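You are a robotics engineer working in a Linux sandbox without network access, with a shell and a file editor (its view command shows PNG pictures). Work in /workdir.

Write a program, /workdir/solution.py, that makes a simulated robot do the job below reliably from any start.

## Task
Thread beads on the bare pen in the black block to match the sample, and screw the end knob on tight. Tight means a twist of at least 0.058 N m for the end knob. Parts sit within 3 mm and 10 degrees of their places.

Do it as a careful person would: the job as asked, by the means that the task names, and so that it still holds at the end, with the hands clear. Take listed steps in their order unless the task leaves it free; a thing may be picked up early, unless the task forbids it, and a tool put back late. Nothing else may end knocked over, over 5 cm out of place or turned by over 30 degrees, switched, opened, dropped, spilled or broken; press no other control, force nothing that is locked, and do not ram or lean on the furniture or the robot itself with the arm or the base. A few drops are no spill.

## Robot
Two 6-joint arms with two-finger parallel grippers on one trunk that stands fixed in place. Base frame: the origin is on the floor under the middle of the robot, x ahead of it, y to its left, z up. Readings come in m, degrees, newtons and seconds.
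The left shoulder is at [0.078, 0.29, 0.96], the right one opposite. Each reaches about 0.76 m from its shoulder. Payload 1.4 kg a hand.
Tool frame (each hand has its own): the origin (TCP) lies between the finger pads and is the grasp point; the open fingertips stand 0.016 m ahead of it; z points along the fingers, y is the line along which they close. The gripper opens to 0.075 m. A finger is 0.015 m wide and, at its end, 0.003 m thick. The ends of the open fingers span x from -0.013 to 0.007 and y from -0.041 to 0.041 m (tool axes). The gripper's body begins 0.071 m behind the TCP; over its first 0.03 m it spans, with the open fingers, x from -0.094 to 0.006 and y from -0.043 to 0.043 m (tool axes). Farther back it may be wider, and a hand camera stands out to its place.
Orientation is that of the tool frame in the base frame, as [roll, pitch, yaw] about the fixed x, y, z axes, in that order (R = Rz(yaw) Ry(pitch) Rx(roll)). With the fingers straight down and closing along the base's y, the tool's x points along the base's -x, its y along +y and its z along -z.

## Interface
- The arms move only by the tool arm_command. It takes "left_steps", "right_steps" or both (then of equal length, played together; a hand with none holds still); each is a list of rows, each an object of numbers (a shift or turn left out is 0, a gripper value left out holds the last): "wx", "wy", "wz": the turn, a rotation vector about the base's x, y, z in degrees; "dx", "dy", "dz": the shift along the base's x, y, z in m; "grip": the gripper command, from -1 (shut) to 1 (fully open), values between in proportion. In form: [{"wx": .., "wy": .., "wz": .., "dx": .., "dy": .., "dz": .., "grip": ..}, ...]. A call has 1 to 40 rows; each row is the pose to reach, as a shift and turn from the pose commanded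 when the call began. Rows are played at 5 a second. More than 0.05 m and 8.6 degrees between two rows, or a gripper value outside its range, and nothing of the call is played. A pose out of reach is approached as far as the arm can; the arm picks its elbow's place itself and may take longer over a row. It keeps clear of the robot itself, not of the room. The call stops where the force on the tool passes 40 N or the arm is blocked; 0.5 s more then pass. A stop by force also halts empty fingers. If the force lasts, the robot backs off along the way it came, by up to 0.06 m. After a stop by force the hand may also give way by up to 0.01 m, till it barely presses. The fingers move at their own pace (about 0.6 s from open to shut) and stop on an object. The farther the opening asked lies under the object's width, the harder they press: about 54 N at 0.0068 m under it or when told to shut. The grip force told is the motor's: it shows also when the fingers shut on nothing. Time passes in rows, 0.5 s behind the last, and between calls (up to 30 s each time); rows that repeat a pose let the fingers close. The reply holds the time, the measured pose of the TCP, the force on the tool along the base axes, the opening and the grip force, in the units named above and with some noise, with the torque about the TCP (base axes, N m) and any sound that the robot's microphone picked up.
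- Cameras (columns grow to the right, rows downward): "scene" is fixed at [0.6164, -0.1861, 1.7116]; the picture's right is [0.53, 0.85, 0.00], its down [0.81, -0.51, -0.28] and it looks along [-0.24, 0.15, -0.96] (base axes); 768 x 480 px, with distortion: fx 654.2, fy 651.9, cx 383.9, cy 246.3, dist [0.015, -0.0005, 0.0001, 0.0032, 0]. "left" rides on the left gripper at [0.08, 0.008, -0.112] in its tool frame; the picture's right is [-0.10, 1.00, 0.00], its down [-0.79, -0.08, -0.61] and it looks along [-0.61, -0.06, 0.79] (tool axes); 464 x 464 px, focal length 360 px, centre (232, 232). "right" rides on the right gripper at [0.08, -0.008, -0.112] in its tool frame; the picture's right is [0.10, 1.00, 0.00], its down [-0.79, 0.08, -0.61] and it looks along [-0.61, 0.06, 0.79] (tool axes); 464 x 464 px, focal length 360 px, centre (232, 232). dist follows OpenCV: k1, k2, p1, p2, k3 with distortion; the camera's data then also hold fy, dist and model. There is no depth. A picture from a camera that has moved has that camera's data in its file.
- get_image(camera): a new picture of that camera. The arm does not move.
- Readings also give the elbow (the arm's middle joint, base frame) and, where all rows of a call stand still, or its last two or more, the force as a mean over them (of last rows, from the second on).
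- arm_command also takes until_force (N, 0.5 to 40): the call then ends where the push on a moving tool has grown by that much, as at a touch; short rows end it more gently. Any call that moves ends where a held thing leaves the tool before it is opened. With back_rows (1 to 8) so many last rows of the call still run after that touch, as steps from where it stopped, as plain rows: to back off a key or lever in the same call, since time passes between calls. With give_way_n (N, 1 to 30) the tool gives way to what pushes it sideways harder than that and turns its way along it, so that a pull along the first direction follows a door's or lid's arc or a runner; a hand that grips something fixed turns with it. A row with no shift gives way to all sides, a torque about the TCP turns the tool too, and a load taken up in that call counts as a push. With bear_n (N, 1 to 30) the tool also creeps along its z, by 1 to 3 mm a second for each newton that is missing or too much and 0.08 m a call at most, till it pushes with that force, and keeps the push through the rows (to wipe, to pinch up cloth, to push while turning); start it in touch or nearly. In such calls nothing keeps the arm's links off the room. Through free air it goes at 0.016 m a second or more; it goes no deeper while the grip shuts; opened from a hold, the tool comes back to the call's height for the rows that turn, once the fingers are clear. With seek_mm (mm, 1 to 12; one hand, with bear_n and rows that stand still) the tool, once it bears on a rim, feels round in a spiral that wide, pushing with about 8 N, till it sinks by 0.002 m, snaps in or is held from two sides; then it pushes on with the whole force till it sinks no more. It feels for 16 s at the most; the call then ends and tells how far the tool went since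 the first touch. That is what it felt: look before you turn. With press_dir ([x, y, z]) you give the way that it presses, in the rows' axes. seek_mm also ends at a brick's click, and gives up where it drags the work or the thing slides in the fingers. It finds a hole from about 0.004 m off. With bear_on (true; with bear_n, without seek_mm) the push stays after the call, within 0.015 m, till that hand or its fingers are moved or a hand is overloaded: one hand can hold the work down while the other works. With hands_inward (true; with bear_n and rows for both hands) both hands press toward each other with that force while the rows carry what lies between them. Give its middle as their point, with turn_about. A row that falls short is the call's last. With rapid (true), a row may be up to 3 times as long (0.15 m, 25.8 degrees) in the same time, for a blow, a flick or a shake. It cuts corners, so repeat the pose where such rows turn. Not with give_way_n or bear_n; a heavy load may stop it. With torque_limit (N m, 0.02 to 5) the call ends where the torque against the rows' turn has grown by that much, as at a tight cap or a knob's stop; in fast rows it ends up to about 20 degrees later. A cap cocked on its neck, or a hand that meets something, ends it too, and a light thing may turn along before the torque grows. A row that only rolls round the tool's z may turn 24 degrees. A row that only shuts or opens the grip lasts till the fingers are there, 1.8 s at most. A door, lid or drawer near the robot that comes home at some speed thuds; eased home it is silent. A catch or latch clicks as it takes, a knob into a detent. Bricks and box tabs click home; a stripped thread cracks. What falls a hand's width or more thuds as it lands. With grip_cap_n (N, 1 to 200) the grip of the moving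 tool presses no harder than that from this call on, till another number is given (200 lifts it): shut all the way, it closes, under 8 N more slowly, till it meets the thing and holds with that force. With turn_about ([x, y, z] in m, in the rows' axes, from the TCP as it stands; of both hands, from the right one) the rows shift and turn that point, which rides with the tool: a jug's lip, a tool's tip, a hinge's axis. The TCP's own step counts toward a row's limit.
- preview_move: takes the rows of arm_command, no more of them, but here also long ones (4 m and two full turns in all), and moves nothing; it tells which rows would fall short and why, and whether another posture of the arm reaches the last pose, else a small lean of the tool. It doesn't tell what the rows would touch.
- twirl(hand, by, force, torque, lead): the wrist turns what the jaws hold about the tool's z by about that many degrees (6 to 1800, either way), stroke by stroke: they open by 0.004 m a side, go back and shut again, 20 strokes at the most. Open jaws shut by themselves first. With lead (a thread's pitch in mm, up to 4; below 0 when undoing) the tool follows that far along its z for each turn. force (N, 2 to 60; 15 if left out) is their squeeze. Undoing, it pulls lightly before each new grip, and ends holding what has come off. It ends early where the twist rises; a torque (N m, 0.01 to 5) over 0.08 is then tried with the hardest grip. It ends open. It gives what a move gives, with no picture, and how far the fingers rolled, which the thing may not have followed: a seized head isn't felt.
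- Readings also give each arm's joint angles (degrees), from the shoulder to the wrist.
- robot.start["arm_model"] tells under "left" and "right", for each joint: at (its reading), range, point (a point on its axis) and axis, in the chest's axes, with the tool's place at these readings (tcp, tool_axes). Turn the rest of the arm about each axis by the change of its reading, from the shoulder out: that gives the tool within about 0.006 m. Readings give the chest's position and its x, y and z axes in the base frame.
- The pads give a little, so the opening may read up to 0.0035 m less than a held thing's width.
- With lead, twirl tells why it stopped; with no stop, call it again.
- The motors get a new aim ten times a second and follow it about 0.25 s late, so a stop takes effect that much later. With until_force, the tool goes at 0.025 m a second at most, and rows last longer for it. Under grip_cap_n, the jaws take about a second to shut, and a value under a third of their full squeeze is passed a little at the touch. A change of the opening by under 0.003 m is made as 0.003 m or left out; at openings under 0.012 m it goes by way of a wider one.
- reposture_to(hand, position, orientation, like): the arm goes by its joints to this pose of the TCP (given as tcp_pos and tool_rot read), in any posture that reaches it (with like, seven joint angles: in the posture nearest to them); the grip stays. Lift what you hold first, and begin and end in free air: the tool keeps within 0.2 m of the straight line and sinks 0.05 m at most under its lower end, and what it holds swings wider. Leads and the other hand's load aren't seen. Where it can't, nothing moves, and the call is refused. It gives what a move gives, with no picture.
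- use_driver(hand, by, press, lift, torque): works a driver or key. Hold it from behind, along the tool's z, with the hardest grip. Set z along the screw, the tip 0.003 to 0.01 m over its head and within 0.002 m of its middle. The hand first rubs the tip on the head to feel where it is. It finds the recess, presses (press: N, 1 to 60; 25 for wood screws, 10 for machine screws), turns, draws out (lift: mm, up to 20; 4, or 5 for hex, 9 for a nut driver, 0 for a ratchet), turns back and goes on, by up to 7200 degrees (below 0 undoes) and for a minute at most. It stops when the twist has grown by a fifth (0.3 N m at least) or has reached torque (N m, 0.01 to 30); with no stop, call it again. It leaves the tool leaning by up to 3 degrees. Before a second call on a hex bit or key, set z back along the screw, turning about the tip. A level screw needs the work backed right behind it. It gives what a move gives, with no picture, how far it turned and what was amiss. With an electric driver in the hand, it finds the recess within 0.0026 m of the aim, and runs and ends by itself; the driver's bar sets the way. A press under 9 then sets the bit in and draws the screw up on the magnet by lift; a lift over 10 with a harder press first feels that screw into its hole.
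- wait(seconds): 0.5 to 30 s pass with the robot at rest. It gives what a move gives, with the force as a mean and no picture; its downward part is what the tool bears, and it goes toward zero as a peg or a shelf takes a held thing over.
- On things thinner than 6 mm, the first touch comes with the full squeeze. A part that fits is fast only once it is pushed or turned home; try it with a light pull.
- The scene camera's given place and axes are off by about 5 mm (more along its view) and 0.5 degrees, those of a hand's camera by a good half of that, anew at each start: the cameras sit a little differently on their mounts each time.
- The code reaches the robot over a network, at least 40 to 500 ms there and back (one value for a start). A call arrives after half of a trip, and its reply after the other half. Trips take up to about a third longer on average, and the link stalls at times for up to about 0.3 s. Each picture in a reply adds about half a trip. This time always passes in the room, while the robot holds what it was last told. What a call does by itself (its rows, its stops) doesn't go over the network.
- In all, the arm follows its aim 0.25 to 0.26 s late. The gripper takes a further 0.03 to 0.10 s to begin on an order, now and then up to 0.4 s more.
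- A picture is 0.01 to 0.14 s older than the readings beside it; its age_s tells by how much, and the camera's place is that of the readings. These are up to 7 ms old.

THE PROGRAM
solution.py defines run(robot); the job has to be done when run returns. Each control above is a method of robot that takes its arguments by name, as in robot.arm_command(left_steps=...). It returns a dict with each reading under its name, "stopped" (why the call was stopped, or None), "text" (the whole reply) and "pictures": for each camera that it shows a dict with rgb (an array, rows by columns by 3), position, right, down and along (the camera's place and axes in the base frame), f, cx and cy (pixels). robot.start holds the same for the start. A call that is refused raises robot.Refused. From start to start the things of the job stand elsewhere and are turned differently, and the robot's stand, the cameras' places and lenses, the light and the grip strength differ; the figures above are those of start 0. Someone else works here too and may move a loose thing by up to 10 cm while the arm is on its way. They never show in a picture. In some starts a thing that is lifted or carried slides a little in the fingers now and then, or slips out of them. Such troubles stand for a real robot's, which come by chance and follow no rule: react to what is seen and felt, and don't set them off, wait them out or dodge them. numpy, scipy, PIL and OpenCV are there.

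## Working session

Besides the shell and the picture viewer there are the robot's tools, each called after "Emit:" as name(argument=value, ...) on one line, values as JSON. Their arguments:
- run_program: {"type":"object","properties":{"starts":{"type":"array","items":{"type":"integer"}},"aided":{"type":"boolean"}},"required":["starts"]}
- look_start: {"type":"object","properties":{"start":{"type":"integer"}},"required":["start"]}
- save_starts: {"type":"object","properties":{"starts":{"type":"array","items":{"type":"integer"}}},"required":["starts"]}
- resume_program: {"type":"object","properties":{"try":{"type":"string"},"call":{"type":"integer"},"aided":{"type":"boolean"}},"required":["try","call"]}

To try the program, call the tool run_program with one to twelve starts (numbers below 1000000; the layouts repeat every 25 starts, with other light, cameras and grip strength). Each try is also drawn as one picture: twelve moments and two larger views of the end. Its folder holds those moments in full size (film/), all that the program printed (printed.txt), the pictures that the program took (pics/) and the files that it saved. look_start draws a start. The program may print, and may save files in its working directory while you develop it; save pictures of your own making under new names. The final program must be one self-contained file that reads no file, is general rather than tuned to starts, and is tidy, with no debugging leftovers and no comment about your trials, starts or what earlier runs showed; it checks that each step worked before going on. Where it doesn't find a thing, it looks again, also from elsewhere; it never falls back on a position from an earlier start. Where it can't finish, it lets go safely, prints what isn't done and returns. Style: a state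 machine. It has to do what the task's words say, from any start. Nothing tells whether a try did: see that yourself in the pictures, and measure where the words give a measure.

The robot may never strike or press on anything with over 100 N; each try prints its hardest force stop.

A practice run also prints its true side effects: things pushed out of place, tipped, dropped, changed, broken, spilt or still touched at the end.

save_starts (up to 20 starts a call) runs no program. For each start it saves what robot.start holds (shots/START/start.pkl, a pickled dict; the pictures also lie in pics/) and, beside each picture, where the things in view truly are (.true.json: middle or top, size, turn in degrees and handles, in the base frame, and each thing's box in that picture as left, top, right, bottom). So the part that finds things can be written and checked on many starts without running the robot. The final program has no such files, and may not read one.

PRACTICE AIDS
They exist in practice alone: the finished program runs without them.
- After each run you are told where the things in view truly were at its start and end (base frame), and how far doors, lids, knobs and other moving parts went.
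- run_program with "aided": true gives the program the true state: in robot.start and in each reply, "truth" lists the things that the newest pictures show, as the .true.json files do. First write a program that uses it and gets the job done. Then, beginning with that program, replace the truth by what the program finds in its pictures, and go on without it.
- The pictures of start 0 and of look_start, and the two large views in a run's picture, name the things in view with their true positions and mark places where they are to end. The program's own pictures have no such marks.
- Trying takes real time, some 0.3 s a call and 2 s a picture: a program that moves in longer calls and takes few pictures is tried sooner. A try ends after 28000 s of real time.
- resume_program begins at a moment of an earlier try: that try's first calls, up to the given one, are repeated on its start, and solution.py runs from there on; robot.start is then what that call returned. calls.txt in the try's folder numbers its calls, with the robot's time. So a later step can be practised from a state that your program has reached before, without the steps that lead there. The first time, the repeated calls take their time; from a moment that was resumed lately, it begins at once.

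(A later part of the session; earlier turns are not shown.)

```bash
cd /workdir; sed -n 1,300p src/g_job.py
```

```text
# ---------------------------------------------------------------- the job

# Survey views: ahead of and beside the work's middle (m), the hand's swing and tilt (degrees).
SIGHTS = [(-0.06, -0.22, 0, 10), (0.08, -0.22, 30, 20), (0.18, -0.08, 15, 12), (-0.10, -0.05, -20, 5),
          (0.06, 0, 25, 30), (0.19, 0.03, -10, 12), (-0.02, 0, 0, 18), (0.08, 0.18, -35, 20),
          (-0.08, 0.16, 10, 10), (0.01, 0.08, -45, 25)]
Grasp = namedtuple("Grasp", "arm azimuth tilt")
Post = namedtuple("Post", "cost azimuth pose balls")            # a place to watch a pen from
Threading = namedtuple("Threading", "cost azimuth watch")


def strain(q):
    """A cost that grows as the arm stretches, which makes it less precise."""
    return max(0, 65 - q[2] / DEG) / 10


def tower(place):
    return [np.r_[place[:2], height, 13 * MM] for height in np.arange(COLLAR - 25 * MM, TIP + 5 * MM, 10 * MM)]


def grip_point(kind, tilt):
    """Where a part's middle lies in the tool frame when the fingertips reach round its foot."""
    height = max(1.6 * MM, 0.32 * kind.half)
    return hand_pose(np.array([-1.5 * MM, 0, height - kind.half]), 0, tilt).local(np.zeros(3))


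class Job:
    """The state machine: each state is a method that returns the next one."""

    TRIES = 7

    def __init__(self, robot):
        self.rig = Rig(robot)
        self.arms, self.ground = self.rig.arms, self.rig.ground
        self.views, self.things = [], []
        self.middle = self.pen = self.tip = self.sample = None
        self.order, self.done = [], 0
        self.posts, self.tried, self.shifts = {}, [], {}
        self.thing = self.grasp = self.held = None
        self.in_doubt = False           # whether the next part may be on the rod already
        self.tight = False
        self.failures, self.searches = Counter(), 0

    def run(self):
        state = self.survey
        while state:
            try:
                state = state()
            except (Trouble, self.rig.robot.Refused) as trouble:
                print(f"{state.__name__}: {trouble}")
                self.failures[state.__name__, self.done] += 1
                spent = self.failures[state.__name__, self.done] >= self.TRIES
                state = self.finish if spent else self.recover

    @property
    def kind(self):
        return self.order[self.done]

    @property
    def seat(self):
        """The height of the top of what is threaded."""
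        return COLLAR + sum(2 * kind.half for kind in self.order[:self.done])

    def rest(self, number):
        """Where the middle of a part belongs."""
        tops = np.cumsum([2 * kind.half for kind in self.order])
        return flat(self.pen) + (COLLAR + tops[number] - self.order[number].half) * UP

    @property
    def foot(self):
        """The point about which the pen leans in its socket."""
        return flat(self.pen) + (TABLE + 6 * MM) * UP

    # ------------------------------------------------------------ looking around

    def survey(self):
        """Look over the table from many poses, calibrate the arms and find everything."""
        self.views = []
        for arm in self.arms:
            self.rig.anchor(arm)
            arm.fit_camera(self.rig.picture(arm))
            for bearing in (50, 25, -5):
                self.rig.travel(arm, arm.home(bearing * DEG), OPEN)
                self.views.append(self.rig.look(arm))
        self.ground.carve(self.views, self.arms)
        self.ground.solid[:] = False
        self.ground.measure()
        beads = [found[0].place for kind in BEADS[1:]
                 if (found := gather(self.views, kind, 45, least=2))]
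        if not beads:
            raise Trouble("no beads in view")
        self.middle = flat(np.mean(beads, axis=0)) + TABLE * UP
        self.views += self.look_around(self.middle, SIGHTS)
        for arm in self.arms:
            find_fingertips(arm, [view for view in self.views if view.arm is arm])
        for view in self.views:
            view.place()
        calibrate(self.arms, self.views)
        self.update_things(self.views)
        return self.read_sample

    def look_around(self, middle, sights):
        ahead, views = unit(flat(middle)), []
        for arm in self.arms:
            self.rig.park(self.rig.other(arm))
            for far, beside, swing, tilt in sights:
                target = middle + far * ahead + beside * arm.inward * np.cross(UP, ahead)
                pose = self.overview(arm, target, swing * DEG * arm.inward, tilt * DEG)
                if pose is not None:
                    self.rig.travel(arm, pose, OPEN)
                    views.append(self.rig.look(arm))
        return views

    def overview(self, arm, target, swing, tilt):
        """A high pose that looks at a target, as near to the given swing and tilt as there is room."""
        changes = sorted(product(range(-75, 76, 15), range(0, 41, 5)), key=lambda c: abs(c[0]) + 3 * c[1])
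        for more_swing, more_tilt in np.radians(changes):
            angles = arm.bearing(target) + swing + more_swing, tilt + more_tilt
            near = arm.facing(target, *angles, 0)
            pose = arm.facing(target, *angles, (near.at(CORNER)[2] - CRUISE - 0.02) / (near.R @ GAZE)[2])
            q = arm.solve(pose)
            if (q is not None and arm.distance(pose.p) > 0.19 and self.rig.gap(arm, q, OPEN) > 0.05
                    and self.ground.room(arm.balls(q, OPEN), self.rig.towers) > 0.04):
                return pose
        return None

    def update_things(self, views):
        """Take the pen, the sample, the loose parts and the obstacles from new views."""
        things = take_stock(views)
        for barrel in [thing for thing in things if thing.kind is BARREL][1::-1]:
            top = np.array([flat(barrel.place) + 22 * MM * heading(a) + (TABLE + BLOCK[2]) * UP for a in range(6)])
            colour = np.median([sample(s.view.colour, s.view.project(top)[None]) for s in barrel.sightings], axis=(0, 1, 2))
            if WOOD.likeness(colour) > 0.5:
                self.sample = barrel.place
            elif colour[2] < -0.6 and (self.pen is None or norm(barrel.place - self.pen) > 4 * MM):
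                self.pen, self.tip = barrel.place, flat(barrel.place) + TIP * UP
        if self.pen is None or self.sample is None:
            raise Trouble("the bare pen or the sample is not in view")
        fresh = [thing for thing in things if thing.kind in PARTS and norm(thing.place - self.pen) < 0.45]
        self.things = fresh + [old for old in self.things if seen_empty(views, old.place) == 0
                               and all(norm(old.place - new.place) > 0.02 for new in fresh)]
        self.rig.towers = tower(self.pen) + tower(self.sample)
        self.ground.carve(self.views, self.arms)
        for place in (self.pen, self.sample):
            self.ground.clip(place, 0.1, 3)
        for thing in self.things:
            self.ground.clip(thing.place, thing.kind.radius + 9 * MM, int(thing.raised))
        self.ground.measure()
        self.posts = {arm: self.find_posts(arm, self.pen, TIP - 30 * MM) for arm in self.arms}

    def find_posts(self, arm, place, height):
        """The poses from which an arm's camera sees a pen from the side, the best first."""
        target, posts = flat(place) + height * UP, []
        for distance, swing in product((0.25, 0.29, 0.33, 0.38, 0.44), np.radians(range(-100, 101, 5))):
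            azimuth = arm.bearing(place) + swing
            for tilt in np.radians([40, 33]):
                pose = arm.facing(target, azimuth, tilt, distance)
                q = arm.solve(pose)
                if q is not None and self.in_sight(pose.times(arm.mount()).p, target):
                    balls = arm.balls(q, OPEN)
                    if self.ground.room(balls, self.rig.towers) > 0.015 and arm.distance(pose.p) > 0.17:
                        posts.append(Post(12 * (distance - 0.25) + 0.1 * abs(swing) + strain(q), azimuth, pose, balls))
                        break
        return sorted(posts, key=lambda post: post.cost)

    def side_views(self, place, count):
        """Close views of a pen from different sides."""
        views, azimuths = [], []
        for arm in sorted(self.arms, key=lambda each: each.distance(place)):
            self.rig.park(self.rig.other(arm))
            for post in self.find_posts(arm, place, COLLAR + 30 * MM) if len(views) < count else []:
                if len(views) < count and all(abs(wrap(post.azimuth - azimuth)) > 27 * DEG for azimuth in azimuths):
                    self.rig.travel(arm, post.pose, OPEN)
                    views.append(self.rig.look(arm))
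                    azimuths.append(post.azimuth)
        if not views:
            raise Trouble("no pose gives a side view")
        return views

    def in_sight(self, eye, target):
        """Whether the other pen stands neither before nor behind the one that is looked at."""
        side = unit(np.cross(UP, target - eye))
        return max(abs(side @ (place - eye)) for place in (self.pen, self.sample)) > 0.035

    def read_sample(self):
        views = self.side_views(self.sample, 2 + self.failures["read_sample", 0])
        for view in views:
            barrel = trace(view, BARREL, self.sample, view.pixels(7 * MM, self.sample))
            view.camera = view.camera.moved(self.sample - view.on_plane(barrel.pixel, self.sample))
        stack = read_stack(views, self.sample)
        note("  stack", [(k.name, round(s, 2)) for k, s in stack])
        if min(score for _, score in stack) < 0.3:
            raise Trouble("the sample's beads are not clear")
        self.order = [kind for kind, _ in stack] + [KNOB]
        print("sample:", ", ".join(kind.name for kind in self.order))
        return self.choose

    def search(self):
        """Look over the table again, each time from other poses."""
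        self.searches += 1
        wider = 1 + 0.15 * self.failures["choose", self.done]
        sights = np.array(SIGHTS[self.searches % 2::2]) * [wider, wider, 1, 1]
        sights += np.random.default_rng(self.searches).uniform(-1, 1, sights.shape) * [0.03, 0.03, 15, 3]
        views = self.look_around(flat(self.pen) * 0.9 + TABLE * UP, sights)
        self.views = self.views[-30:] + views
        self.update_things(views)
        return self.inspect if self.in_doubt else self.choose if self.order else self.read_sample

    def seated(self, view, number):
        """How far from its nominal place a view shows a threaded bead, or None if it is not there."""
        kind, rest = self.order[number], self.rest(number)
        place = view.on_plane(trace(view, kind, rest, view.pixels(8 * MM, rest)).pixel, rest)
        note("  seated", view.id, kind.name, (place - rest) * 1e3, "%.2f" % match([view], kind, place))
        return place - rest if match([view], kind, place) > 0.3 and abs(place - rest)[2] < 5 * MM else None

    def inspect(self):
        """See whether the part that left the fingers got onto the pen."""
        loose = sum(thing.kind is self.kind for thing in self.things)
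        self.in_doubt = False
        if loose >= self.order[self.done:].count(self.kind):
            return self.choose
        if self.kind is KNOB or all(self.seated(view, self.done) is not None for view in self.side_views(self.pen, 2)):
            return self.advance
        return self.choose

    def verify(self):
        """Look at the finished pen."""
        views = self.side_views(self.pen, 2)
        for number, kind in enumerate(self.order):
            if all(self.seated(view, number) is None for view in views):
                print(f"the {kind.name} does not show in its place")
                self.tight = False
        return self.finish

    # ------------------------------------------------------------ picking

    def choose(self):
        """Choose the next part, the arm and the hand's direction."""
        plans = [(*plan, thing) for thing in self.things if thing.kind is self.kind for plan in self.grasps(thing)]
        ways = {key: self.threading(*key) for key in {(grasp.arm, grasp.tilt) for _, grasp, _ in plans}}

        def total(plan):
            cost, (arm, azimuth, tilt), _ = plan
            repeats = sum(each.arm is arm and abs(each.azimuth - azimuth) < 25 * DEG for each in self.tried)
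            return cost + repeats + (ways[arm, tilt].cost if ways[arm, tilt] else 20)

        for _, self.grasp, self.thing in sorted(plans, key=total):
            arm, azimuth, tilt = self.grasp
            climb = self.rig.climb(arm, hand_pose(self.thing.place, azimuth, tilt, offset=grip_point(self.kind, tilt)))
            if all(self.ground.room(arm.balls(q, AJAR), self.rig.towers) > 0 for q in climb[2:]):
                break
        else:
            raise Trouble(f"no {self.kind.name} is in view and within reach")
        self.tried.append(self.grasp)
        note("  chose", self.thing.place * 1e3, self.grasp.arm.name, (self.grasp.azimuth - self.grasp.arm.bearing(self.thing.place)) / DEG, self.grasp.tilt / DEG)
        return self.pick

    def grasps(self, thing):
        """The ways to take a part, each with its cost."""
        others = self.rig.towers + [np.r_[other.place, other.kind.radius] for other in self.things if other is not thing]
        for arm, tilt, swing in product(self.arms, range(0, 56, 5), range(-120, 121, 10)):
            azimuth = arm.bearing(thing.place) + swing * DEG
            pose = hand_pose(thing.place, azimuth, tilt * DEG, offset=grip_point(thing.kind, tilt * DEG))
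            q = arm.solve(pose)
            room = -1 if q is None else self.ground.room(arm.balls(q, AJAR), others, int(thing.raised))
            if room > 0 and self.ground.shows(pose.times(arm.mount()).p, thing.place, others):
                cost = abs(tilt - 36) / 8 + abs(swing) / 40 + strain(q) / 2 + 0.5 * max(0, 10 - room / MM)
                yield cost, Grasp(arm, azimuth, tilt * DEG)

    def pick(self):
        """Close in on the part under the hand's camera, take it and lift it."""
        arm, azimuth, tilt = self.grasp
        thing, offset = self.thing, grip_point(self.kind, self.grasp.tilt)
        self.rig.park(self.rig.other(arm))
        self.rig.travel(arm, hand_pose(thing.place + 55 * MM * UP, azimuth, tilt, offset=offset), AJAR)
        self.sight(15 * MM)
        self.rig.hover(arm, offset, thing.place, 4 * MM, 2.5 * MM)
        thing.place[2] = self.rig.touch_down(arm) + self.kind.half
        self.sight(8 * MM)
        for _ in range(3):
            self.rig.land(arm, offset, thing.place, 1.3 * MM, 0.9 * MM)
            self.sight(3 * MM)
            if norm(thing.place - arm.pose.at(offset)) < 2.2 * MM:
                break
        else:
            raise Trouble("the fingers do not get to the part")
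        self.rig.grip(arm, 0)
        self.things.remove(thing)
        self.held, self.shifts = arm.pose.local(thing.place) * [1, 0, 1], {}
        self.check_hold()
        self.rig.rise(arm)
        return self.align if self.threading(arm, tilt) else self.set_down

    def sight(self, reach):
        """Correct the chosen part's place by a close view, if it still stands within reach of it."""
        view, thing, kind = self.rig.look(self.grasp.arm), self.thing, self.kind
        mask = np.maximum(view.standing(), np.maximum(view.mask(kind), 0.4 * (kind is KNOB)))
        for pixels in (view.pixels(reach, thing.place), 3):
            seen = examine(view, kind, thing.place, pixels, mask)
            thing.place = view.at_height(seen.pixel, thing.place[2])
```

```bash
cd /workdir; sed -n 300,600p src/g_job.py
```

```text
            thing.place = view.at_height(seen.pixel, thing.place[2])
        note("  sight", view.id, kind.name, thing.place * 1e3, "%.2f %.2f" % (seen.share, kind.oddness(seen.colour)))
        if seen.share < (0.2 if kind is KNOB else 0.5) or (reach > 10 * MM and kind.oddness(seen.colour) > 1.3):
            self.things.remove(thing)
            raise Trouble(f"the {kind.name} is no longer where it was")

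    def holding(self):
        return -1 * MM < 2 * self.kind.radius - self.grasp.arm.width < 4 * MM

    def check_hold(self):
        if not self.holding():
            raise Trouble(f"the fingers do not hold the {self.kind.name}")

    # ------------------------------------------------------------ threading

    def over_pen(self, arm, azimuth, tilt, height, offset):
        """The joints that hold a part on the pen's axis at a height, if there is room for the arm."""
        q = arm.solve(hand_pose(flat(self.pen) + height * UP, azimuth, tilt, offset=offset))
        if q is None or self.ground.room(arm.balls(q, AJAR), tower(self.sample)) < 12 * MM:
            return None
        return q

    def threading(self, arm, tilt):
        """The hand's azimuth over the pen and a pose from which the other hand can watch."""
        if tilt < 20 * DEG:
            return None
        offset, ways = grip_point(self.kind, tilt), []
        wanted = (135 + 5 * (self.failures["align", self.done] % 3)) * DEG
        for swing in range(-30, 71, 10):
            azimuth = arm.bearing(self.pen) + swing * DEG * arm.inward
            path = [self.over_pen(arm, azimuth, tilt, height, offset) for height in (TIP + 0.04, TIP + 0.01, self.seat)]
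            if all(q is not None for q in path):
                busy = np.vstack([arm.balls(q, AJAR) for q in path])
                for post in self.posts[self.rig.other(arm)]:
                    error = abs(abs(wrap(azimuth - post.azimuth)) - wanted)
                    if error < 18 * DEG:
                        cost = abs(swing - 22) / 40 + strain(path[1]) + post.cost + (error / (9 * DEG)) ** 2
                        ways.append((cost, azimuth, post, busy))
        for cost, azimuth, post, busy in sorted(ways, key=lambda way: way[0]):
            if gap_between(post.balls, busy) > 0.03:
                return Threading(cost, azimuth, post.pose)
        return None

    def measure(self, plate):
        """Where the held part has to go to sit on the rod's tip, as both cameras see it.

        The plate is the watching camera's picture from before the part came down.
        """
        arm = self.grasp.arm
        part, sides, offsets = arm.pose.at(self.held), [], []
        bounds = [1, arm.width / 2 + 0.2 * MM, 1]
        points = np.clip(self.kind.points @ arm.pose.R, np.negative(bounds), bounds) @ arm.pose.R.T
        near_top = TIP - self.seat < 20 * MM
        for view in (self.rig.look(arm), self.rig.look(plate.arm)):
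            if view.arm is arm:
                fit = trace(view, self.kind, part, view.pixels(3 * MM, part), points=points)
            else:
                mask = (view.mask(self.kind) + 0.5) * view.changed(plate, part - 15 * MM * UP) - 0.5
                fit = trace(view, self.kind, part, view.pixels(5 * MM, part), mask)
            shift, side = view.on_plane(fit.pixel, part) - part, view.across(self.tip)
            bead = self.seated(view, self.done - 1) if near_top else None
            guess, reach = (0, 9 * MM) if bead is None else (bead @ side, 2 * MM)
            rod, clear = find_rod(view, self.foot, self.tip + guess * side, self.seat + 2 * MM, reach)
            note("  ", view.id, "part", 1e3 * shift, "%.2f" % fit.share, "rod %.1f %.3f" % ((guess + rod) * 1e3, clear))
            DEV.setdefault("fits", []).append(dict(view=view.id, plate=plate.id, own=view.arm is arm, part=part, points=points, kind=self.kind.name, tip=self.tip, seat=self.seat, shift=shift, done=self.done))
            if fit.share > 0.2:
                self.shifts[view.arm] = shift
            shift = self.shifts.get(view.arm)
            if shift is None or (clear < 0.01 and bead is None):
                raise Trouble(f"the {view.arm.name} camera does not show the {self.kind.name} over the rod")
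            sides.append(side[:2])
            offsets.append(guess + rod * (clear > 0.01) - shift @ side)
        target = self.tip + np.r_[np.linalg.solve(sides, offsets), self.kind.half]
        bead = self.seated(plate, self.done - 1) if near_top else None
        if bead is not None:
            rest = self.rest(self.done - 1)
            target[2] += plate.on_plane(plate.project(rest + bead), target)[2] - rest[2] - shift[2]
        return target

    def align(self):
        """Carry the part over the rod and set it on the tip."""
        arm, _, tilt = self.grasp
        way = self.threading(arm, tilt)
        if way is None:
            raise Trouble("there is no room over the pen")
        _, azimuth, watch = way
        note("  thread", (azimuth - arm.bearing(self.pen)) / DEG, wrap(azimuth - azimuth_of(watch.R[:, 2])) / DEG, way.cost)
        target, self.shifts = self.tip + self.kind.half * UP, {}
        self.rig.park(self.rig.other(arm))
        self.rig.travel(arm, hand_pose(self.tip + 40 * MM * UP, azimuth, tilt, offset=self.held))
        self.rig.travel(self.rig.other(arm), watch, OPEN)
        plate, retry = self.rig.look(self.rig.other(arm)), self.failures["align", self.done]
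        trial = (retry + 1) // 2 * (-1) ** retry * MM * heading(azimuth)
        for tolerance in [3 * MM] + [0.4 * MM] * 5:
            self.check_hold()
            self.rig.hover(arm, self.held, target, 7 * MM, tolerance)
            target = self.measure(plate) + trial
            miss = norm(target - arm.crossing(self.held, target[2]))
            note("  miss %.2f" % (miss * 1e3), (target - self.tip) * 1e3)
            if miss < 0.6 * MM:
                break
        else:
            raise Trouble("the part does not line up with the rod")
        depth, least = (7 * MM, 2.5 * MM) if self.kind is KNOB else (12 * MM, 5 * MM)
        self.in_doubt = True
        self.rig.sink(arm, self.held, target[2] - depth)
        off = arm.pose.at(self.held) - self.measure(plate)
        note("  sunk", (arm.pose.at(self.held) - target) * 1e3, off * 1e3)
        if -off[2] < least or norm(off[:2]) > 3 * MM:
            raise Trouble(f"the {self.kind.name} did not go onto the rod")
        return self.lower

    def lower(self):
        """Take the part down the rod, which stands the pen upright, and let go."""
        arm = self.grasp.arm
        start, place = arm.pose, arm.pose.at(self.held)
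        height = min(place[2], self.rest(self.done)[2] + 3 * MM)
        end = flat(place + (self.foot - place) * (place[2] - height) / (place[2] - self.foot[2])) + height * UP
        if self.kind is KNOB:
            end = flat(self.pen) + (place[2] - 2 * MM) * UP
        self.held = None
        self.rig.follow(arm, self.rig.line(arm, start, start.moved(end - place)))
        self.let_go(arm)
        return self.confirm

    def let_go(self, arm):
        self.rig.grip(arm, max(AJAR, arm.width))
        if self.grasp and arm is self.grasp.arm:
            self.held = None
        self.rig.rise(arm)

    def confirm(self):
        if self.kind is not KNOB and self.seated(self.rig.look(self.rig.other(self.grasp.arm)), self.done) is None:
            raise Trouble(f"the {self.kind.name} bead is not on the pen")
        return self.advance

    def advance(self):
        print(f"the {self.kind.name} is on the rod")
        self.done, self.tried, self.in_doubt = self.done + 1, [], False
        return self.choose if self.done < len(self.order) else self.screw

    # ------------------------------------------------------------ screwing

    def arc(self, arm, tilt, azimuths, height):
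        """The joints that take the fingertips round the pen's axis; None where there is no room."""
        return [self.over_pen(arm, azimuth, tilt, height, grip_point(KNOB, tilt)) for azimuth in azimuths]

    def stroke_plan(self):
        """The arm, tilt and azimuths of the widest clockwise stroke, and a pose to watch it from."""
        plans = []
        for arm, tilt in product(self.arms, np.radians([40, 35, 45, 30, 50])):
            azimuths = arm.bearing(self.pen) - np.radians(np.arange(-60, 61, 5))
            free = [q is not None for q in self.arc(arm, tilt, azimuths, TIP + 10 * MM)]
            for first, count in product(range(len(azimuths)), (15, 13, 11, 9, 7)):
                if sum(free[first:first + count]) == count:
                    cost = -count + abs(first + count // 2 - 12) / 3 + abs(tilt / DEG - 40) / 5 + 5 * arm.distance(self.pen)
                    plans.append((cost, arm, tilt, azimuths[first:first + count]))
        posts = {arm: self.find_posts(self.rig.other(arm), self.pen, COLLAR) for arm in self.arms}
        for _, arm, tilt, azimuths in sorted(plans, key=lambda plan: plan[0]):
            path = self.arc(arm, tilt, azimuths[::2], TIP)
            if all(q is not None for q in path):
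                busy = np.vstack([arm.balls(q, AJAR) for q in path])
                for post in posts[arm]:
                    if gap_between(post.balls, busy) > 0.03:
                        return arm, tilt, azimuths, post.pose
        raise Trouble("there is no room to turn the knob")

    def screw(self):
        """Turn the knob stroke by stroke until it drags the block along.

        Most of a stroke is made with a light grip that slips on the seated knob; only its last
        degrees are made with the full grip. The block resists with well over the twist asked for.
        """
        for each in self.arms:
            self.rig.park(each)
        arm, tilt, azimuths, watch = self.stroke_plan()
        note("  stroke", arm.name, tilt / DEG, (azimuths[[0, -1]] - arm.bearing(self.pen)) / DEG)
        watcher, offset = self.rig.other(arm), grip_point(KNOB, tilt)
        knob = flat(self.pen) + (self.rest(-1)[2] + 0.5 * MM) * UP
        self.rig.travel(watcher, watch, OPEN)
        self.rig.travel(arm, hand_pose(knob + 20 * MM * UP, azimuths[0], tilt, offset=offset), AJAR)
        bead = self.seated(self.rig.look(arm), len(self.order) - 2)
        if bead is None:
            raise Trouble("the pen is not where it was")
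        knob[2] += bead[2]
        turns = [block_turn(self.rig.look(watcher), self.pen, np.arange(0, 90) * DEG)]

        def swing(angles, lift):
            return [self.rig.joints(arm, hand_pose(knob + lift * UP, azimuth, tilt, offset=offset)) for azimuth in angles]

        for stroke in range(int(10 * 2 * np.pi / np.ptp(azimuths))):
            self.rig.follow(arm, swing(azimuths[::-1] if stroke else azimuths[:1], 6 * MM))
            self.rig.land(arm, offset, knob, 2 * MM, 1.5 * MM)
            self.rig.grip(arm, 0, 14)
            note("  grip", (arm.pose.at(offset) - knob) * 1e3, arm.width * 1e3, DEV['calls'][-1][2][arm.name + '_grasp_force'])
            if not 11 * MM < arm.width < 16 * MM:
                self.done -= arm.width < 8 * MM
                raise Trouble("the fingers do not hold the knob")
            self.rig.follow(arm, swing(azimuths[1:-3], -3 * MM))
            self.rig.grip(arm, 0)
            self.rig.follow(arm, swing(azimuths[-3:], -3 * MM))
            note("  end ", (arm.pose.at(offset) - knob) * 1e3, arm.width * 1e3)
            self.rig.grip(arm, AJAR)
            turns.append(block_turn(self.rig.look(watcher), self.pen, turns[-1] + np.arange(-25, 8) * DEG))
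            note("stroke", stroke, "block %.1f" % ((turns[-1] - turns[0]) / DEG))
            if np.median(turns[-5:-1]) - turns[-1] > 5.5 * DEG:
                self.tight = True
                self.rig.rise(arm)
                return self.verify
        raise Trouble("the knob does not get tight")

    # ------------------------------------------------------------ troubles and the end

    def free_spots(self):
        """Places on the bare table, those within the easiest reach of both arms first."""
        places = [flat(self.pen) + TABLE * UP - distance * heading(azimuth_of(self.pen) + swing)
                  for distance, swing in product(np.arange(0.11, 0.3, 0.03), np.radians(range(-90, 91, 15)))]
        for place in sorted(places, key=lambda each: max(abs(arm.distance(each) - 0.4) for arm in self.arms)):
            if (all(norm(place - thing.place) > 0.05 for thing in self.things)
                    and all(seen_empty(self.views, place + 0.025 * heading(a)) for a in range(6))):
                yield place

    def set_down(self):
        """Stand the held part on a free spot."""
        arm, _, tilt = self.grasp
        others = [np.r_[other.place, other.kind.radius] for other in self.things] + self.rig.towers
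        for place in self.free_spots():
            place = place + self.kind.half * UP
            pose = hand_pose(place, arm.bearing(place), tilt, offset=self.held)
            q = arm.solve(pose)
            if q is not None and self.ground.room(arm.balls(q, AJAR), others) > 0.01:
                self.rig.park(self.rig.other(arm))
                self.rig.travel(arm, pose.moved(8 * MM * UP))
                self.rig.sink(arm, self.held, place[2] - 2 * MM)
                self.things.append(Thing(self.kind, flat(arm.pose.at(self.held)) + place[2] * UP))
                self.let_go(arm)
                return self.search if self.failures["align", self.done] else self.choose
        raise Trouble("there is no free spot on the table")

    def holder(self):
        """The arm that carries a part, if one does."""
        return self.grasp.arm if self.held is not None and self.holding() else None

    def recover(self):
        """Get the hands clear, then try again or look at how things stand."""
        holder = self.holder()
        for arm in self.arms:
            self.rig.anchor(arm)
            if arm is not holder:
                self.rig.grip(arm, max(AJAR, arm.width))
            self.rig.rise(arm)
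        if holder:
            return self.set_down if self.failures["align", self.done] % 3 == 0 else self.align
        self.held = None
        if self.order and self.done == len(self.order):
            return self.screw
        return self.search if self.posts else self.survey

    def finish(self):
        """Put down what is still held, clear the hands and tell how far the job got."""
        for arm in self.arms:
            try:
                if arm is self.holder():
                    self.rig.rise(arm)
                    self.set_down()
                self.let_go(arm)
                self.rig.park(arm)
            except (Trouble, self.rig.robot.Refused) as trouble:
                print(f"finish: {trouble}")
        left = [kind.name for kind in self.order[self.done:]] if self.order else ["threading"]
        print("done: the beads match the sample and the knob is tight" if self.tight
              else "not done: " + ", ".join(left + ["tightening"]))


def run(robot):
    Job(robot).run()
```

```bash
cd /workdir/dev; cat foot.py; cat off.py; cat ed.py; cat w15.py; python w15.py 031
```

```text
# ---- dev only
import pickle, sys, traceback, time
np.set_printoptions(precision=1, suppress=True, linewidth=200)
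DEV = dict(calls=[], views=[], notes=[])
class Logged:
    def __init__(s, r): s._r = r; s.start = r.start; s.Refused = r.Refused; DEV['start'] = r.start; DEV['truth'] = r.start.get('truth')
    def __getattr__(s, fn):
        def call(**k):
            r = getattr(s._r, fn)(**k)
            DEV['calls'].append((fn, k, {a: b for a, b in r.items() if a != 'pictures'}))
            if 'truth' in r: DEV['truth'] = r['truth']
            ex = [l for l in r['text'].split('\n') if l and not l.startswith(('left_', 'right_', 'chest', 'clock', 'taken', 'head pan', 'left joints allow', 'right joints allow'))]
            if ex or r.get('stopped'): print('  !!', len(DEV['calls']), r.get('stopped'), str(ex)[:200])
            return r
        return call
NOTES = open("notes.txt", "w")
def note(*a): print(len(DEV["calls"]), *a, file=NOTES, flush=True)
_print = print
def print(*a, **k):
    _print(*a, **k)
    if "file" not in k: _print(len(DEV["calls"]), "##", *a, file=NOTES, flush=True)
_vi = View.__init__
def _view(s, arm, picture):
    _vi(s, arm, picture); s.id = len(DEV['views'])
    p = dict(picture); p['rgb'] = cv2.imencode('.png', p['rgb'])[1]
    DEV['views'].append(dict(arm=arm.name, q=arm.q, sense=arm.sense, width=arm.width, picture=p, truth=DEV['truth'], call=len(DEV['calls']),
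        tag=[f.name for f in traceback.extract_stack()[-6:-2]], errors=arm.errors.copy(), tips=arm.tips.copy(), table=arm.table_colour))
_run = run
def run(robot):
    View.__init__ = _view; t = time.time(); c = time.process_time()
    try: _run(Logged(robot))
    except Exception: traceback.print_exc(file=sys.stdout)
    finally:
        print('calls', len(DEV['calls']), 'views', len(DEV['views']), 'real %.0f cpu %.0f' % (time.time() - t, time.process_time() - c))
        pickle.dump(DEV, open('dev.pkl', 'wb'))
import sys,glob,pickle,time; sys.path.insert(0,'/workdir/dev')
from prog import *
import prog
from common import sheet,crop,lab
np.set_printoptions(precision=2,suppress=True,linewidth=220)
def dev(run):
    g=sorted(glob.glob(f'/workdir/runs/{run}*/dev.pkl')); return pickle.load(open(g[0],'rb'))
def pic(v):
    p=dict(v['picture']); p['rgb']=cv2.imdecode(p['rgb'],1); return p
def arms_of(D): return {n:Arm(n,D['start']) for n in('left','right')}
def view_of(D,i,arms,cal=True):
    v=D['views'][i]; a=arms[v['arm']]; a.q=v['q']; a.sense=v['sense']; a.width=v['width']
    if cal: a.errors=v['errors'].copy(); a.tips=v['tips'].copy(); a.table_colour=v['table']
    V=View(a,pic(v)); V.id=i; V.truth=v['truth']; V.tag=v['tag']; return V
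def things(D,n=None):
    T={}
    for t in [D['start'].get('truth',[])]+[v['truth'] or [] for v in D['views'][:n]]:
        for x in t: T[x['name'],tuple(x['centre'])]=x
    return list(T.values())
def half(im): return cv2.resize(im,None,fx=.5,fy=.5,interpolation=cv2.INTER_AREA)
STARTS=(100,101,103,108,110,112,117,119,120)
def calibrated(s):
    C=pickle.load(open('/workdir/dev/cal21.pkl','rb'))[s]; D=dev('021_start%d'%s); A=arms_of(D)
    for n,a in A.items(): a.errors,a.tips=C[n]
    return D,A,[view_of(D,i,A,0) for i in range(len(D['views']))]
def sub(fn,a,b,cnt=1):
    fn='/workdir/src/'+[x for x in __import__('os').listdir('/workdir/src') if x.startswith(fn) and x.endswith('.py')][0]
    s=open(fn).read(); assert s.count(a)>=1,(fn,a); open(fn,'w').write(s.replace(a,b,cnt))
def between(fn,a,b,new):
    fn='/workdir/src/'+[x for x in __import__('os').listdir('/workdir/src') if x.startswith(fn) and x.endswith('.py')][0]
    s=open(fn).read(); i=s.index(a); j=s.index(b,i+1); open(fn,'w').write(s[:i]+new+s[j:])
import sys,glob,re
import numpy as np
for run in sys.argv[1:]:
  for fn in sorted(glob.glob(f'/workdir/runs/{run}*/notes.txt')):
    print(fn.split('/')[-2]); cur=None
    for l in open(fn):
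        v=lambda k=0: np.array([float(x) for x in re.findall(r'\[(.*?)\]',l)[k].split()])
        w=l.split()
        if ' chose ' in l: ch='%s s%.0f t%.0f'%(w[-3][0],float(w[-2]),float(w[-1]))
        if ' sight ' in l: kind=w[3]
        if ' thread ' in l: cur=dict(P=[],M=[],L=0,R=[],th='%.0f/%.0f'%(float(w[2]),float(w[3])))
        if cur is None: continue
        if ' land ' in l: cur['L']+=1
        if ' part ' in l and '##' not in l: cur['P'].append(v()); cur['R'].append((float(w[-4]),float(w[-1])))
        if ' miss ' in l: cur['M'].append('%.1f'%float(w[2]))
        if ' sunk ' in l or '## align' in l:
            P=np.array(cur['P']); f=lambda a:'%4.1f,%4.1f,%4.1f'%tuple(a); R=np.array(cur['R'])
            print(' %-6s %-11s %s own %s obs %s sd %.1f sh %.2f rod %.2f L%d miss %s'%(kind,ch,cur['th'],f(np.median(P[::2],0)),f(np.median(P[1::2],0)),np.linalg.norm(P[1::2].std(0)),R[1::2,0].min(),R[:-2,1].min() if len(R)>2 else -1,cur['L'],' '.join(cur['M'])), 'sunk '+f(v(1)) if ' sunk ' in l else 'FAIL') if len(P)>1 else print(l.strip()); cur=None
031_start101
 gold   r s0 t35    20/132 own  0.5,-0.4,-0.2 obs  1.2, 0.1,-2.4 sd 0.1 sh 0.36 rod 0.08 L7 miss 2.8 0.5 sunk -0.4, 0.3,-12.8
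 purple r s0 t35    20/132 own  0.3,-0.2, 1.5 obs  3.2, 0.3,-2.1 sd 0.2 sh 0.38 rod 0.08 L2 miss 4.3 0.1 sunk  0.1,-1.4,-13.7
 white  r s0 t35    20/132 own  0.5,-0.4, 1.7 obs  4.7, 0.5,-0.3 sd 1.5 sh 0.31 rod 0.06 L29 miss 8.6 2.8 0.9 2.0 2.6 0.4 sunk -2.1,-3.0,-13.0
 white  r s0 t35    30/142 own  1.3,-0.8, 1.1 obs  2.9, 0.3,-1.5 sd 2.1 sh 0.39 rod 0.10 L23 miss 5.8 1.9 1.2 4.1 1.0 1.8 FAIL
 white  r s0 t35    30/142 own  1.6,-0.9, 0.9 obs  6.1, 0.6,-1.6 sd 1.6 sh 0.33 rod 0.10 L23 miss 11.4 1.5 5.5 4.8 4.2 1.8 FAIL
 white  l s0 t40    -20/-137 own  0.2, 0.2, 0.6 obs  2.4,-0.5, 0.3 sd 0.6 sh 0.36 rod 0.10 L15 miss 6.0 0.7 0.4 sunk -1.3, 1.6,-1.9
 white  l s0 t40    -20/-142 own  0.2, 0.1, 0.4 obs  1.9,-0.2,-0.9 sd 0.2 sh 0.36 rod 0.11 L2 miss 5.6 0.5 sunk -0.1,-0.7,-14.8
 pink   r s10 t30   20/132 own  0.2,-0.2, 0.3 obs  2.0, 0.2,-2.2 sd 0.2 sh 0.48 rod 0.10 L3 miss 6.1 0.3 sunk  0.3, 0.3,-12.2
 teal   r s0 t35    20/132 own  0.4,-0.3, 1.5 obs  3.1, 0.3,-1.7 sd 0.2 sh 0.45 rod 0.08 L4 miss 6.8 0.2 sunk  0.3,-0.7,-11.5
 gold   r s30 t40   20/132 own  0.5,-0.4, 0.3 obs  3.2, 0.3,-2.3 sd 0.5 sh 0.34 rod 0.03 L6 miss 6.9 3.0 1.1 0.5 sunk -1.8,-1.7,-11.4
031_start103
 gold   r s0 t50    30/129 own -2.0, 0.5,-0.2 obs  1.9, 1.3,-0.9 sd 0.4 sh 0.20 rod 0.07 L22 miss 5.3 1.5 1.6 1.0 1.0 1.8 FAIL
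 gold   r s0 t50    30/129 own -2.2, 0.6, 0.2 obs  1.7, 1.1,-1.0 sd 0.0 sh 0.14 rod -1.00 L2 miss  FAIL
 gold   r s0 t50    30/134 own -2.0, 0.5, 0.1 obs  0.8, 0.5,-0.7 sd 0.0 sh 0.12 rod -1.00 L2 miss  FAIL
031_start108
 gold   r s-10 t35  70/134 own  0.6,-0.2, 0.8 obs  1.9, 1.0, 0.2 sd 0.4 sh 0.42 rod 0.07 L15 miss 1.0 0.7 0.4 sunk  0.1,-0.1,-11.6
 purple r s0 t30    70/134 own  0.6,-0.1, 1.4 obs  2.1, 1.1,-0.1 sd 0.3 sh 0.55 rod 0.09 L8 miss 1.4 0.6 0.4 sunk  0.3, 0.1,-12.2
 white  r s-80 t35  70/134 own  0.3,-0.1, 0.6 obs  3.2, 1.7,-1.1 sd 0.3 sh 0.48 rod 0.09 L13 miss 3.0 0.9 0.3 sunk -0.6,-1.0,-11.6
 pink   r s0 t35    70/134 own  0.4,-0.1, 1.0 obs  2.3, 1.2,-0.4 sd 0.1 sh 0.58 rod 0.10 L2 miss 2.4 0.2 sunk  1.0, 2.4,-11.7
 teal   r s-30 t35  70/134 own  0.4,-0.1, 1.5 obs  1.3, 0.7, 0.8 sd 0.2 sh 0.53 rod 0.11 L5 miss 2.9 0.4 sunk  0.5, 0.0,-9.7
 gold   r s0 t35    70/134 own  0.4,-0.1, 0.3 obs  0.6, 0.3, 0.5 sd 0.5 sh 0.42 rod 0.11 L9 miss 4.0 0.4 sunk -0.8,-3.9,-12.4
 gold   r s0 t35    70/139 own  0.5,-0.2, 0.7 obs  1.1, 0.5, 0.8 sd 0.6 sh 0.44 rod 0.07 L10 miss 2.8 1.1 0.6 sunk  1.2,-2.0,-1.0
 gold   r s0 t35    70/144 own  0.5,-0.1, 0.5 obs  0.7, 0.2, 0.6 sd 0.4 sh 0.55 rod 0.04 L13 miss 3.5 1.7 1.9 0.9 1.7 3.3 FAIL
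 gold   r s20 t35   70/134 own  0.5,-0.1, 0.3 obs  0.3, 0.2, 1.1 sd 0.6 sh 0.52 rod 0.10 L9 miss 1.5 0.9 0.3 sunk -0.2,-2.9,-0.5
 gold   r s20 t35   70/139 own  0.4,-0.1, 0.2 obs  0.5, 0.2, 1.0 sd 0.7 sh 0.53 rod 0.09 L7 miss 5.9 0.2 sunk  1.4, 1.1,-0.4
 gold   r s20 t35   70/144 own  0.6,-0.2, 0.3 obs  0.6, 0.2, 1.1 sd 0.7 sh 0.52 rod 0.05 L15 miss 5.9 0.7 0.7 0.6 0.1 sunk -1.3,-2.7,-0.5
 gold   r s-30 t35  70/134 own  0.5,-0.1, 1.1 obs  1.1, 0.6, 0.5 sd 0.7 sh 0.45 rod 0.11 L2 miss 8.4 0.4 sunk  0.6, 1.8,-0.3
031_start112
 gold   r s0 t35    40/125 own  0.4,-0.3, 0.1 obs -0.3, 0.0, 0.0 sd 0.2 sh 0.48 rod 0.09 L4 miss 4.1 0.4 sunk -1.7,-1.6,-12.5
 purple r s-60 t35  50/130 own  0.6,-0.4, 0.5 obs  2.0, 0.4,-1.9 sd 0.3 sh 0.47 rod 0.05 L3 miss 2.3 0.1 sunk -0.2,-0.8,-13.4
173 ## align: the right camera does not show the white over the rod
184 ## align: the right camera does not show the white over the rod
195 ## align: the right camera does not show the white over the rod
 white  r s-20 t35  60/135 own  0.6,-0.3,-0.1 obs  0.0, 0.0,-0.2 sd 0.3 sh 0.45 rod 0.04 L7 miss 3.7 0.5 sunk -0.4,-1.5,-14.3
 pink   r s50 t35   60/135 own  0.7,-0.3, 0.7 obs  0.7, 0.2,-0.6 sd 0.3 sh 0.67 rod 0.02 L2 miss 3.7 0.6 sunk  0.9, 1.0,-12.8
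 teal   r s-20 t35  60/135 own  0.8,-0.3, 1.5 obs  1.8, 0.5,-1.1 sd 0.3 sh 0.48 rod 0.04 L4 miss 4.2 0.5 sunk -2.1,-6.2,-12.6
 teal   r s-20 t35  70/140 own  1.0,-0.2, 1.4 obs  1.5, 0.6,-1.0 sd 0.3 sh 0.53 rod 0.06 L2 miss 4.3 0.1 sunk  0.5,-0.0,-12.1
031_start120
 gold   r s-10 t35  20/132 own -0.7, 0.3, 0.7 obs  0.0, 0.0,-1.1 sd 0.4 sh 0.47 rod 0.10 L22 miss 3.3 1.3 1.3 0.5 sunk -0.1,-0.3,-11.0
 purple r s0 t35    20/132 own -0.6, 0.3, 0.9 obs  0.6, 0.2,-1.3 sd 0.2 sh 0.50 rod 0.10 L3 miss 0.8 0.4 sunk -0.2,-0.3,-10.1
 white  l s0 t35    -20/-137 own -0.9,-0.6, 0.6 obs  0.1, 0.0, 0.8 sd 0.1 sh 0.45 rod 0.07 L9 miss 2.1 0.8 0.1 sunk -1.3, 1.0,-12.8
 pink   l s0 t35    -20/-137 own -0.8,-0.6, 0.2 obs -0.6, 0.0, 0.9 sd 0.3 sh 0.59 rod 0.07 L5 miss 3.2 0.3 sunk -0.5, 1.3,-11.4
 teal   l s0 t35    -20/-137 own -0.8,-0.6, 0.6 obs -1.0, 0.1, 1.3 sd 0.2 sh 0.59 rod 0.07 L5 miss 2.9 0.2 sunk  0.3, 0.2,-15.4
 gold   l s-40 t35  -20/-137 own -1.1,-0.8, 0.0 obs -3.2, 0.2, 2.9 sd 0.3 sh 0.39 rod 0.05 L2 miss 5.2 0.2 sunk -0.1, 0.0,-12.7
 knob   l s-70 t50  -20/-137 own -1.1,-0.8,-0.1 obs -2.4, 0.1, 1.0 sd 2.3 sh 0.48 rod 0.07 L19 miss 2.4 1.3 0.7 0.7 1.2 0.2 sunk  6.7,-7.9,-5.2
472 ## align: the left arm stopped: it fell short
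 knob   l s-70 t50  -30/-147 own -1.1,-0.6, 3.2 obs  1.6,-0.1,-0.5 sd 1.4 sh 0.25 rod 0.03 L24 miss 3.6 12.6 27.8 19.4 13.1 2.7 FAIL
 knob   l s-10 t30  -20/-137 own -0.5,-0.4,-0.6 obs -3.5, 0.2,-5.8 sd 0.0 sh 0.16 rod -1.00 L1 miss  FAIL
 knob   l s-10 t30  -20/-137 own -0.6,-0.5,-0.7 obs -2.4, 0.1, 6.9 sd 0.0 sh 0.02 rod -1.00 L1 miss  FAIL
 knob   l s-10 t30  -30/-147 own -0.7,-0.4,-2.2 obs  0.7, 0.0,-4.4 sd 0.0 sh 0.17 rod -1.00 L1 miss  FAIL
031_start123
 gold   l s0 t40    -50/-130 own -0.5,-0.1,-0.1 obs -2.0, 1.2, 1.2 sd 0.1 sh 0.50 rod 0.07 L7 miss 0.7 4.3 0.1 sunk -1.9, 6.4,-14.6
 gold   l s0 t40    -50/-135 own -0.4,-0.1,-0.1 obs -2.1, 1.0, 1.2 sd 0.4 sh 0.52 rod 0.10 L7 miss 3.8 0.3 sunk -0.3, 1.0,-12.7
```

```bash
cd /workdir; cut -c1-170 runs/031_start101/notes.txt | head -150
```

```text
64   stack [('gold', np.float64(0.71)), ('purple', np.float64(0.98)), ('white', np.float64(0.94)), ('pink', np.float64(1.0)), ('teal', np.float64(0.99)), ('gold', np.floa
64 ## sample: gold, purple, white, pink, teal, gold, knob
64   chose [358.   26.9 744. ] right 0.0 35.0
67   sight 28 gold [357.9  28.  744. ] 1.00 0.21
68     land [ 3.1  2.4 -0.1] [3.1 2.5 0. ]
69     land [ 0.6 -0.3 -0.8] [0.9 0.  0. ]
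70     touch 0.58 742.1 [-1.1, -1.9, 2.8]
71     touch 0.05 741.5 [-2.3, -2.0, 5.2]
72   sight 29 gold [353.   22.8 745.5] 1.00 1.05
73     land [-0.5 -0.7 -0.8] [-0.2 -0.4  0. ]
74   sight 30 gold [352.7  22.3 745.5] 1.00 1.59
75 ## pick: the fingers do not hold the gold
102   chose [ 412.4 -231.3  744. ] right 0.0 35.0
105   sight 41 gold [ 412.4 -231.5  744. ] 1.00 0.15
106     land [6.8 0.5 0.3] [6.6 0.4 0. ]
107     land [ 0.6 -0.5 -0.4] [ 0.9 -0.4  0. ]
108     touch 0.75 741.7 [0.8, 0.8, 2.9]
109     touch 0.06 741.2 [-3.7, -0.3, 7.6]
110   sight 42 gold [ 407.9 -232.6  745.2] 1.00 0.68
111     land [1.5 1.5 0.8] [1.  1.4 0. ]
112     land [-2.1 -0.1 -0.5] [-1.7 -0.   0. ]
113     land [-0.4 -0.9 -0.1] [-0.3 -0.8  0. ]
114   sight 43 gold [ 409.6 -231.9  745.2] 1.00 0.71
116   thread 19.999999999999996 131.54941324058174 0.7555342482443446
120     land [ 3.1 -0.2 -0. ] [ 3.1 -0.2  0. ]
121     land [ 0.1 -1.5  0.2] [ 0.1 -1.6  0. ]
123    45 part [ 0.6 -0.5 -0.8] 0.70 rod 0.3 0.080
123    46 part [ 1.2  0.2 -2.6] 0.41 rod -0.9 0.098
123   miss 2.76 [-2.1 -0.9  4. ]
124     land [ 0.1  0.4 -0.4] [0.1 0.4 0. ]
125     land [ 0.9  0.8 -0.3] [0.9 0.8 0. ]
126     land [ 0.4 -1.   0.3] [ 0.3 -1.1  0. ]
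127     land [-1.1  0.4 -1. ] [-1.   0.5  0. ]
128     land [0.2 0.1 0.3] [0.2 0.1 0. ]
130    47 part [ 0.5 -0.4 -0.2] 0.81 rod 0.4 0.081
130    48 part [ 1.2  0.1 -2.4] 0.45 rod -0.8 0.096
130   miss 0.45 [-2.  -0.7  4. ]
133    49 part [ 0.1 -0.1 -0.1] 0.67 rod 1.1 0.063
133    50 part [ 1.2  0.1 -2.4] 0.36 rod -2.7 0.072
133   sunk [ -2.   -1.6 -12.8] [ -0.4   0.3 -12.8]
137   seated 51 gold [-1.  -0.1 -1.4] 0.44
137 ## the gold is on the rod
137   chose [ 342.4 -131.   747. ] right 0.0 35.0
141   sight 52 purple [ 342.4 -131.   747. ] 1.00 0.15
142     land [ 4.2  2.8 -0.6] [4.6 3.  0. ]
143     land [2.7 1.1 1.9] [1.7 0.4 0. ]
144     touch 0.55 741.6 [-2.4, -0.9, 5.1]
145     touch 0.04 741.2 [-3.4, -2.4, 8.1]
146   sight 53 purple [ 336.4 -134.1  748.2] 1.00 0.37
147     land [-1.  -0.   0.1] [-1.  -0.1  0. ]
148   sight 54 purple [ 338.1 -133.1  748.2] 0.98 0.24
150   thread 19.999999999999996 131.54941324058174 0.7555342482443446
154     land [ 0.2  1.9 -0.8] [0.3 2.  0. ]
156    56 part [ 0.3 -0.2  1.3] 0.38 rod 1.4 0.103
156    57 part [ 3.3  0.4 -2.1] 0.39 rod -1.8 0.100
156   miss 4.31 [-4.8 -3.1  7. ]
157     land [-0.1 -0.2  0. ] [-0.1 -0.2  0. ]
159    58 part [ 0.3 -0.2  1.5] 0.38 rod 1.2 0.077
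159    59 part [ 3.2  0.3 -1.9] 0.42 rod -1.7 0.105
159   miss 0.15 [-4.6 -3.   7. ]
162    60 part [ 0.3 -0.3  1.5] 0.38 rod 2.8 0.040
162    61 part [ 3.2  0.3 -2.3] 0.38 rod -3.3 0.059
162   sunk [ -1.6  -0.8 -13.7] [  0.1  -1.4 -13.7]
166   seated 62 purple [-2.2 -0.3 -0.7] 0.83
166 ## the purple is on the rod
166   chose [382.9 -63.  745. ] right 0.0 35.0
170   sight 63 white [383.4 -62.8 745. ] 1.00 0.15
171     land [3.2 1.8 0. ] [3.2 1.8 0. ]
172     land [ 1.3  0.9 -0.6] [1.6 1.1 0. ]
173     touch 0.69 741.7 [-2.6, -1.7, 3.3]
174     touch 0.05 741.3 [-4.0, -2.7, 7.0]
175   sight 64 white [378.4 -66.7 746.3] 0.84 0.62
176     land [ 0.4 -0.2  0.9] [-0.  -0.6  0. ]
177     land [-0.6 -0.2 -1. ] [-0.1  0.1  0. ]
178     land [-0.6  0.4 -1.4] [-0.   0.9  0. ]
179     land [-0.2 -0.2 -0.4] [-0.  -0.1  0. ]
180   sight 65 white [377.2 -67.4 746.3] 0.84 0.76
182   thread 19.999999999999996 131.54941324058174 0.7555342482443446
186     land [1.1 2.3 0. ] [1.1 2.3 0. ]
188    67 part [ 1.  -0.8  1.9] 0.45 rod 2.1 0.103
188    68 part [ 6.6  0.8 -1.8] 0.33 rod -3.3 0.104
188   miss 8.57 [-9.2 -6.1  5. ]
189     land [ 0.5 -0.7 -0.2] [ 0.5 -0.7  0. ]
190     land [-1.  -0.1 -0.7] [-1.  -0.1  0. ]
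191     land [-1.5 -0.9  0.3] [-1.6 -0.9  0. ]
192     land [ 1.6 -0.2  0.3] [ 1.6 -0.2  0. ]
193     land [-0.9  0.6 -0.3] [-0.9  0.6  0. ]
194     land [-0.2  0.7 -1.1] [-0.1  0.7  0. ]
195     land [ 0.3 -0.4  0.8] [ 0.3 -0.4  0. ]
197    69 part [ 0.8 -0.6  1.6] 0.41 rod 2.2 0.063
197    70 part [4.6 0.4 0. ] 0.34 rod -3.3 0.104
197   miss 2.77 [-7.5 -3.8  5. ]
198     land [-0.2  0.9  0.3] [-0.2  0.9  0. ]
199     land [-1.  -0.7 -0.7] [-0.9 -0.6  0. ]
200     land [0.8 0.8 0.8] [0.7 0.8 0. ]
201     land [-1.1 -1.5 -0.6] [-1.  -1.5  0. ]
202     land [0.4 0.8 0. ] [0.4 0.8 0. ]
203     land [-0.2  0.1  0.1] [-0.2  0.1  0. ]
205    71 part [ 0.8 -0.6  1.7] 0.34 rod 1.4 0.069
205    72 part [ 4.7  0.5 -0.1] 0.33 rod -3.0 0.096
205   miss 0.90 [-7.2 -4.9  5. ]
206     land [ 1.4 -0.4  0.4] [ 1.4 -0.4  0. ]
207     land [-1.2 -0.6 -0.6] [-1.2 -0.6  0. ]
208     land [ 0.5  0.2 -1.1] [0.6 0.2 0. ]
209     land [-0.5  0.4 -0.2] [-0.5  0.4  0. ]
210     land [ 0.  -0.9  0.3] [ 0.  -0.9  0. ]
211     land [-0.   1.2  0.2] [-0.   1.2  0. ]
212     land [ 0.1  0.4 -0.2] [0.1 0.4 0. ]
214    73 part [ 0.3 -0.3  2. ] 0.38 rod 1.9 0.079
214    74 part [ 3.3  0.3 -0.7] 0.38 rod -3.2 0.105
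214   miss 1.96 [-6.1 -3.7  5. ]
215     land [-1.  -0.   0.4] [-1.1 -0.1  0. ]
216     land [-0.  -0.1  0.6] [-0.1 -0.1  0. ]
218    75 part [ 0.4 -0.3  1.7] 0.38 rod 1.7 0.075
218    76 part [ 5.   0.5 -0.3] 0.33 rod -3.2 0.102
218   miss 2.56 [-7.5 -5.6  5. ]
219     land [ 0.2 -1.3 -0.7] [ 0.2 -1.2  0. ]
220     land [ 0.7 -0.4 -0.8] [ 0.7 -0.4  0. ]
221     land [ 0.5  1.1 -0.5] [0.5 1.2 0. ]
222     land [-0.6  1.   1.2] [-0.7  1.   0. ]
223     land [ 0.8 -0.3 -0.2] [ 0.8 -0.3  0. ]
224     land [-0.2  0.1 -0.3] [-0.2  0.1  0. ]
226    77 part [ 0.5 -0.4  1.7] 0.34 rod 1.7 0.079
226    78 part [ 5.7  0.6 -0.1] 0.31 rod -2.5 0.098
226   miss 0.39 [-7.6 -5.4  5. ]
229    79 part [ 0.1 -0.1  1.9] 0.27 rod 2.7 0.047
229    80 part [ 4.1  0.4 -3.1] 0.38 rod -2.9 0.065
229   sunk [ -1.1  -1.1 -13. ] [ -2.1  -3.  -13. ]
229 ## align: the white did not go onto the rod
233   thread 29.999999999999996 141.5494132405817 0.7881778581927075
238     land [ 1.2  1.7 -1.5] [1.4 1.7 0. ]
240    82 part [ 2.1 -1.2  1.5] 0.39 rod 2.9 0.117
240    83 part [ 2.7  0.3 -1.3] 0.44 rod -4.5 0.102
240   miss 5.84 [-7.5 -2.6  5. ]
241     land [-0.3  1.1  0.4] [-0.4  1.   0. ]
242     land [-0.  -0.8 -0.2] [-0.  -0.8  0. ]
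243     land [ 0.3 -0.5  1. ] [ 0.2 -0.5  0. ]
244     land [ 0.8 -0.7  0.6] [ 0.7 -0.8  0. ]
245     land [0.2 1.1 0.6] [0.1 1.  0. ]
246     land [-0.4  1.   0.8] [-0.4  1.   0. ]
247     land [ 0.8 -0.1  0.3] [ 0.8 -0.1  0. ]
249    84 part [ 1.4 -0.8  1.1] 0.34 rod 2.4 0.110
249    85 part [ 2.4  0.2 -1.4] 0.45 rod -3.9 0.101
249   miss 1.88 [-6.5 -3.1  5. ]
250     land [-1.  -0.4 -1.4] [-0.9 -0.3  0. ]
251     land [0.  0.4 0.8] [-0.   0.4  0. ]
253    86 part [ 1.2 -0.6  1.1] 0.36 rod 2.4 0.111
253    87 part [ 1.4  0.2 -1.6] 0.41 rod -4.0 0.100
253   miss 1.21 [-5.8 -2.5  5. ]
254     land [-1.  -0.1 -2.1] [-0.9 -0.   0. ]
```

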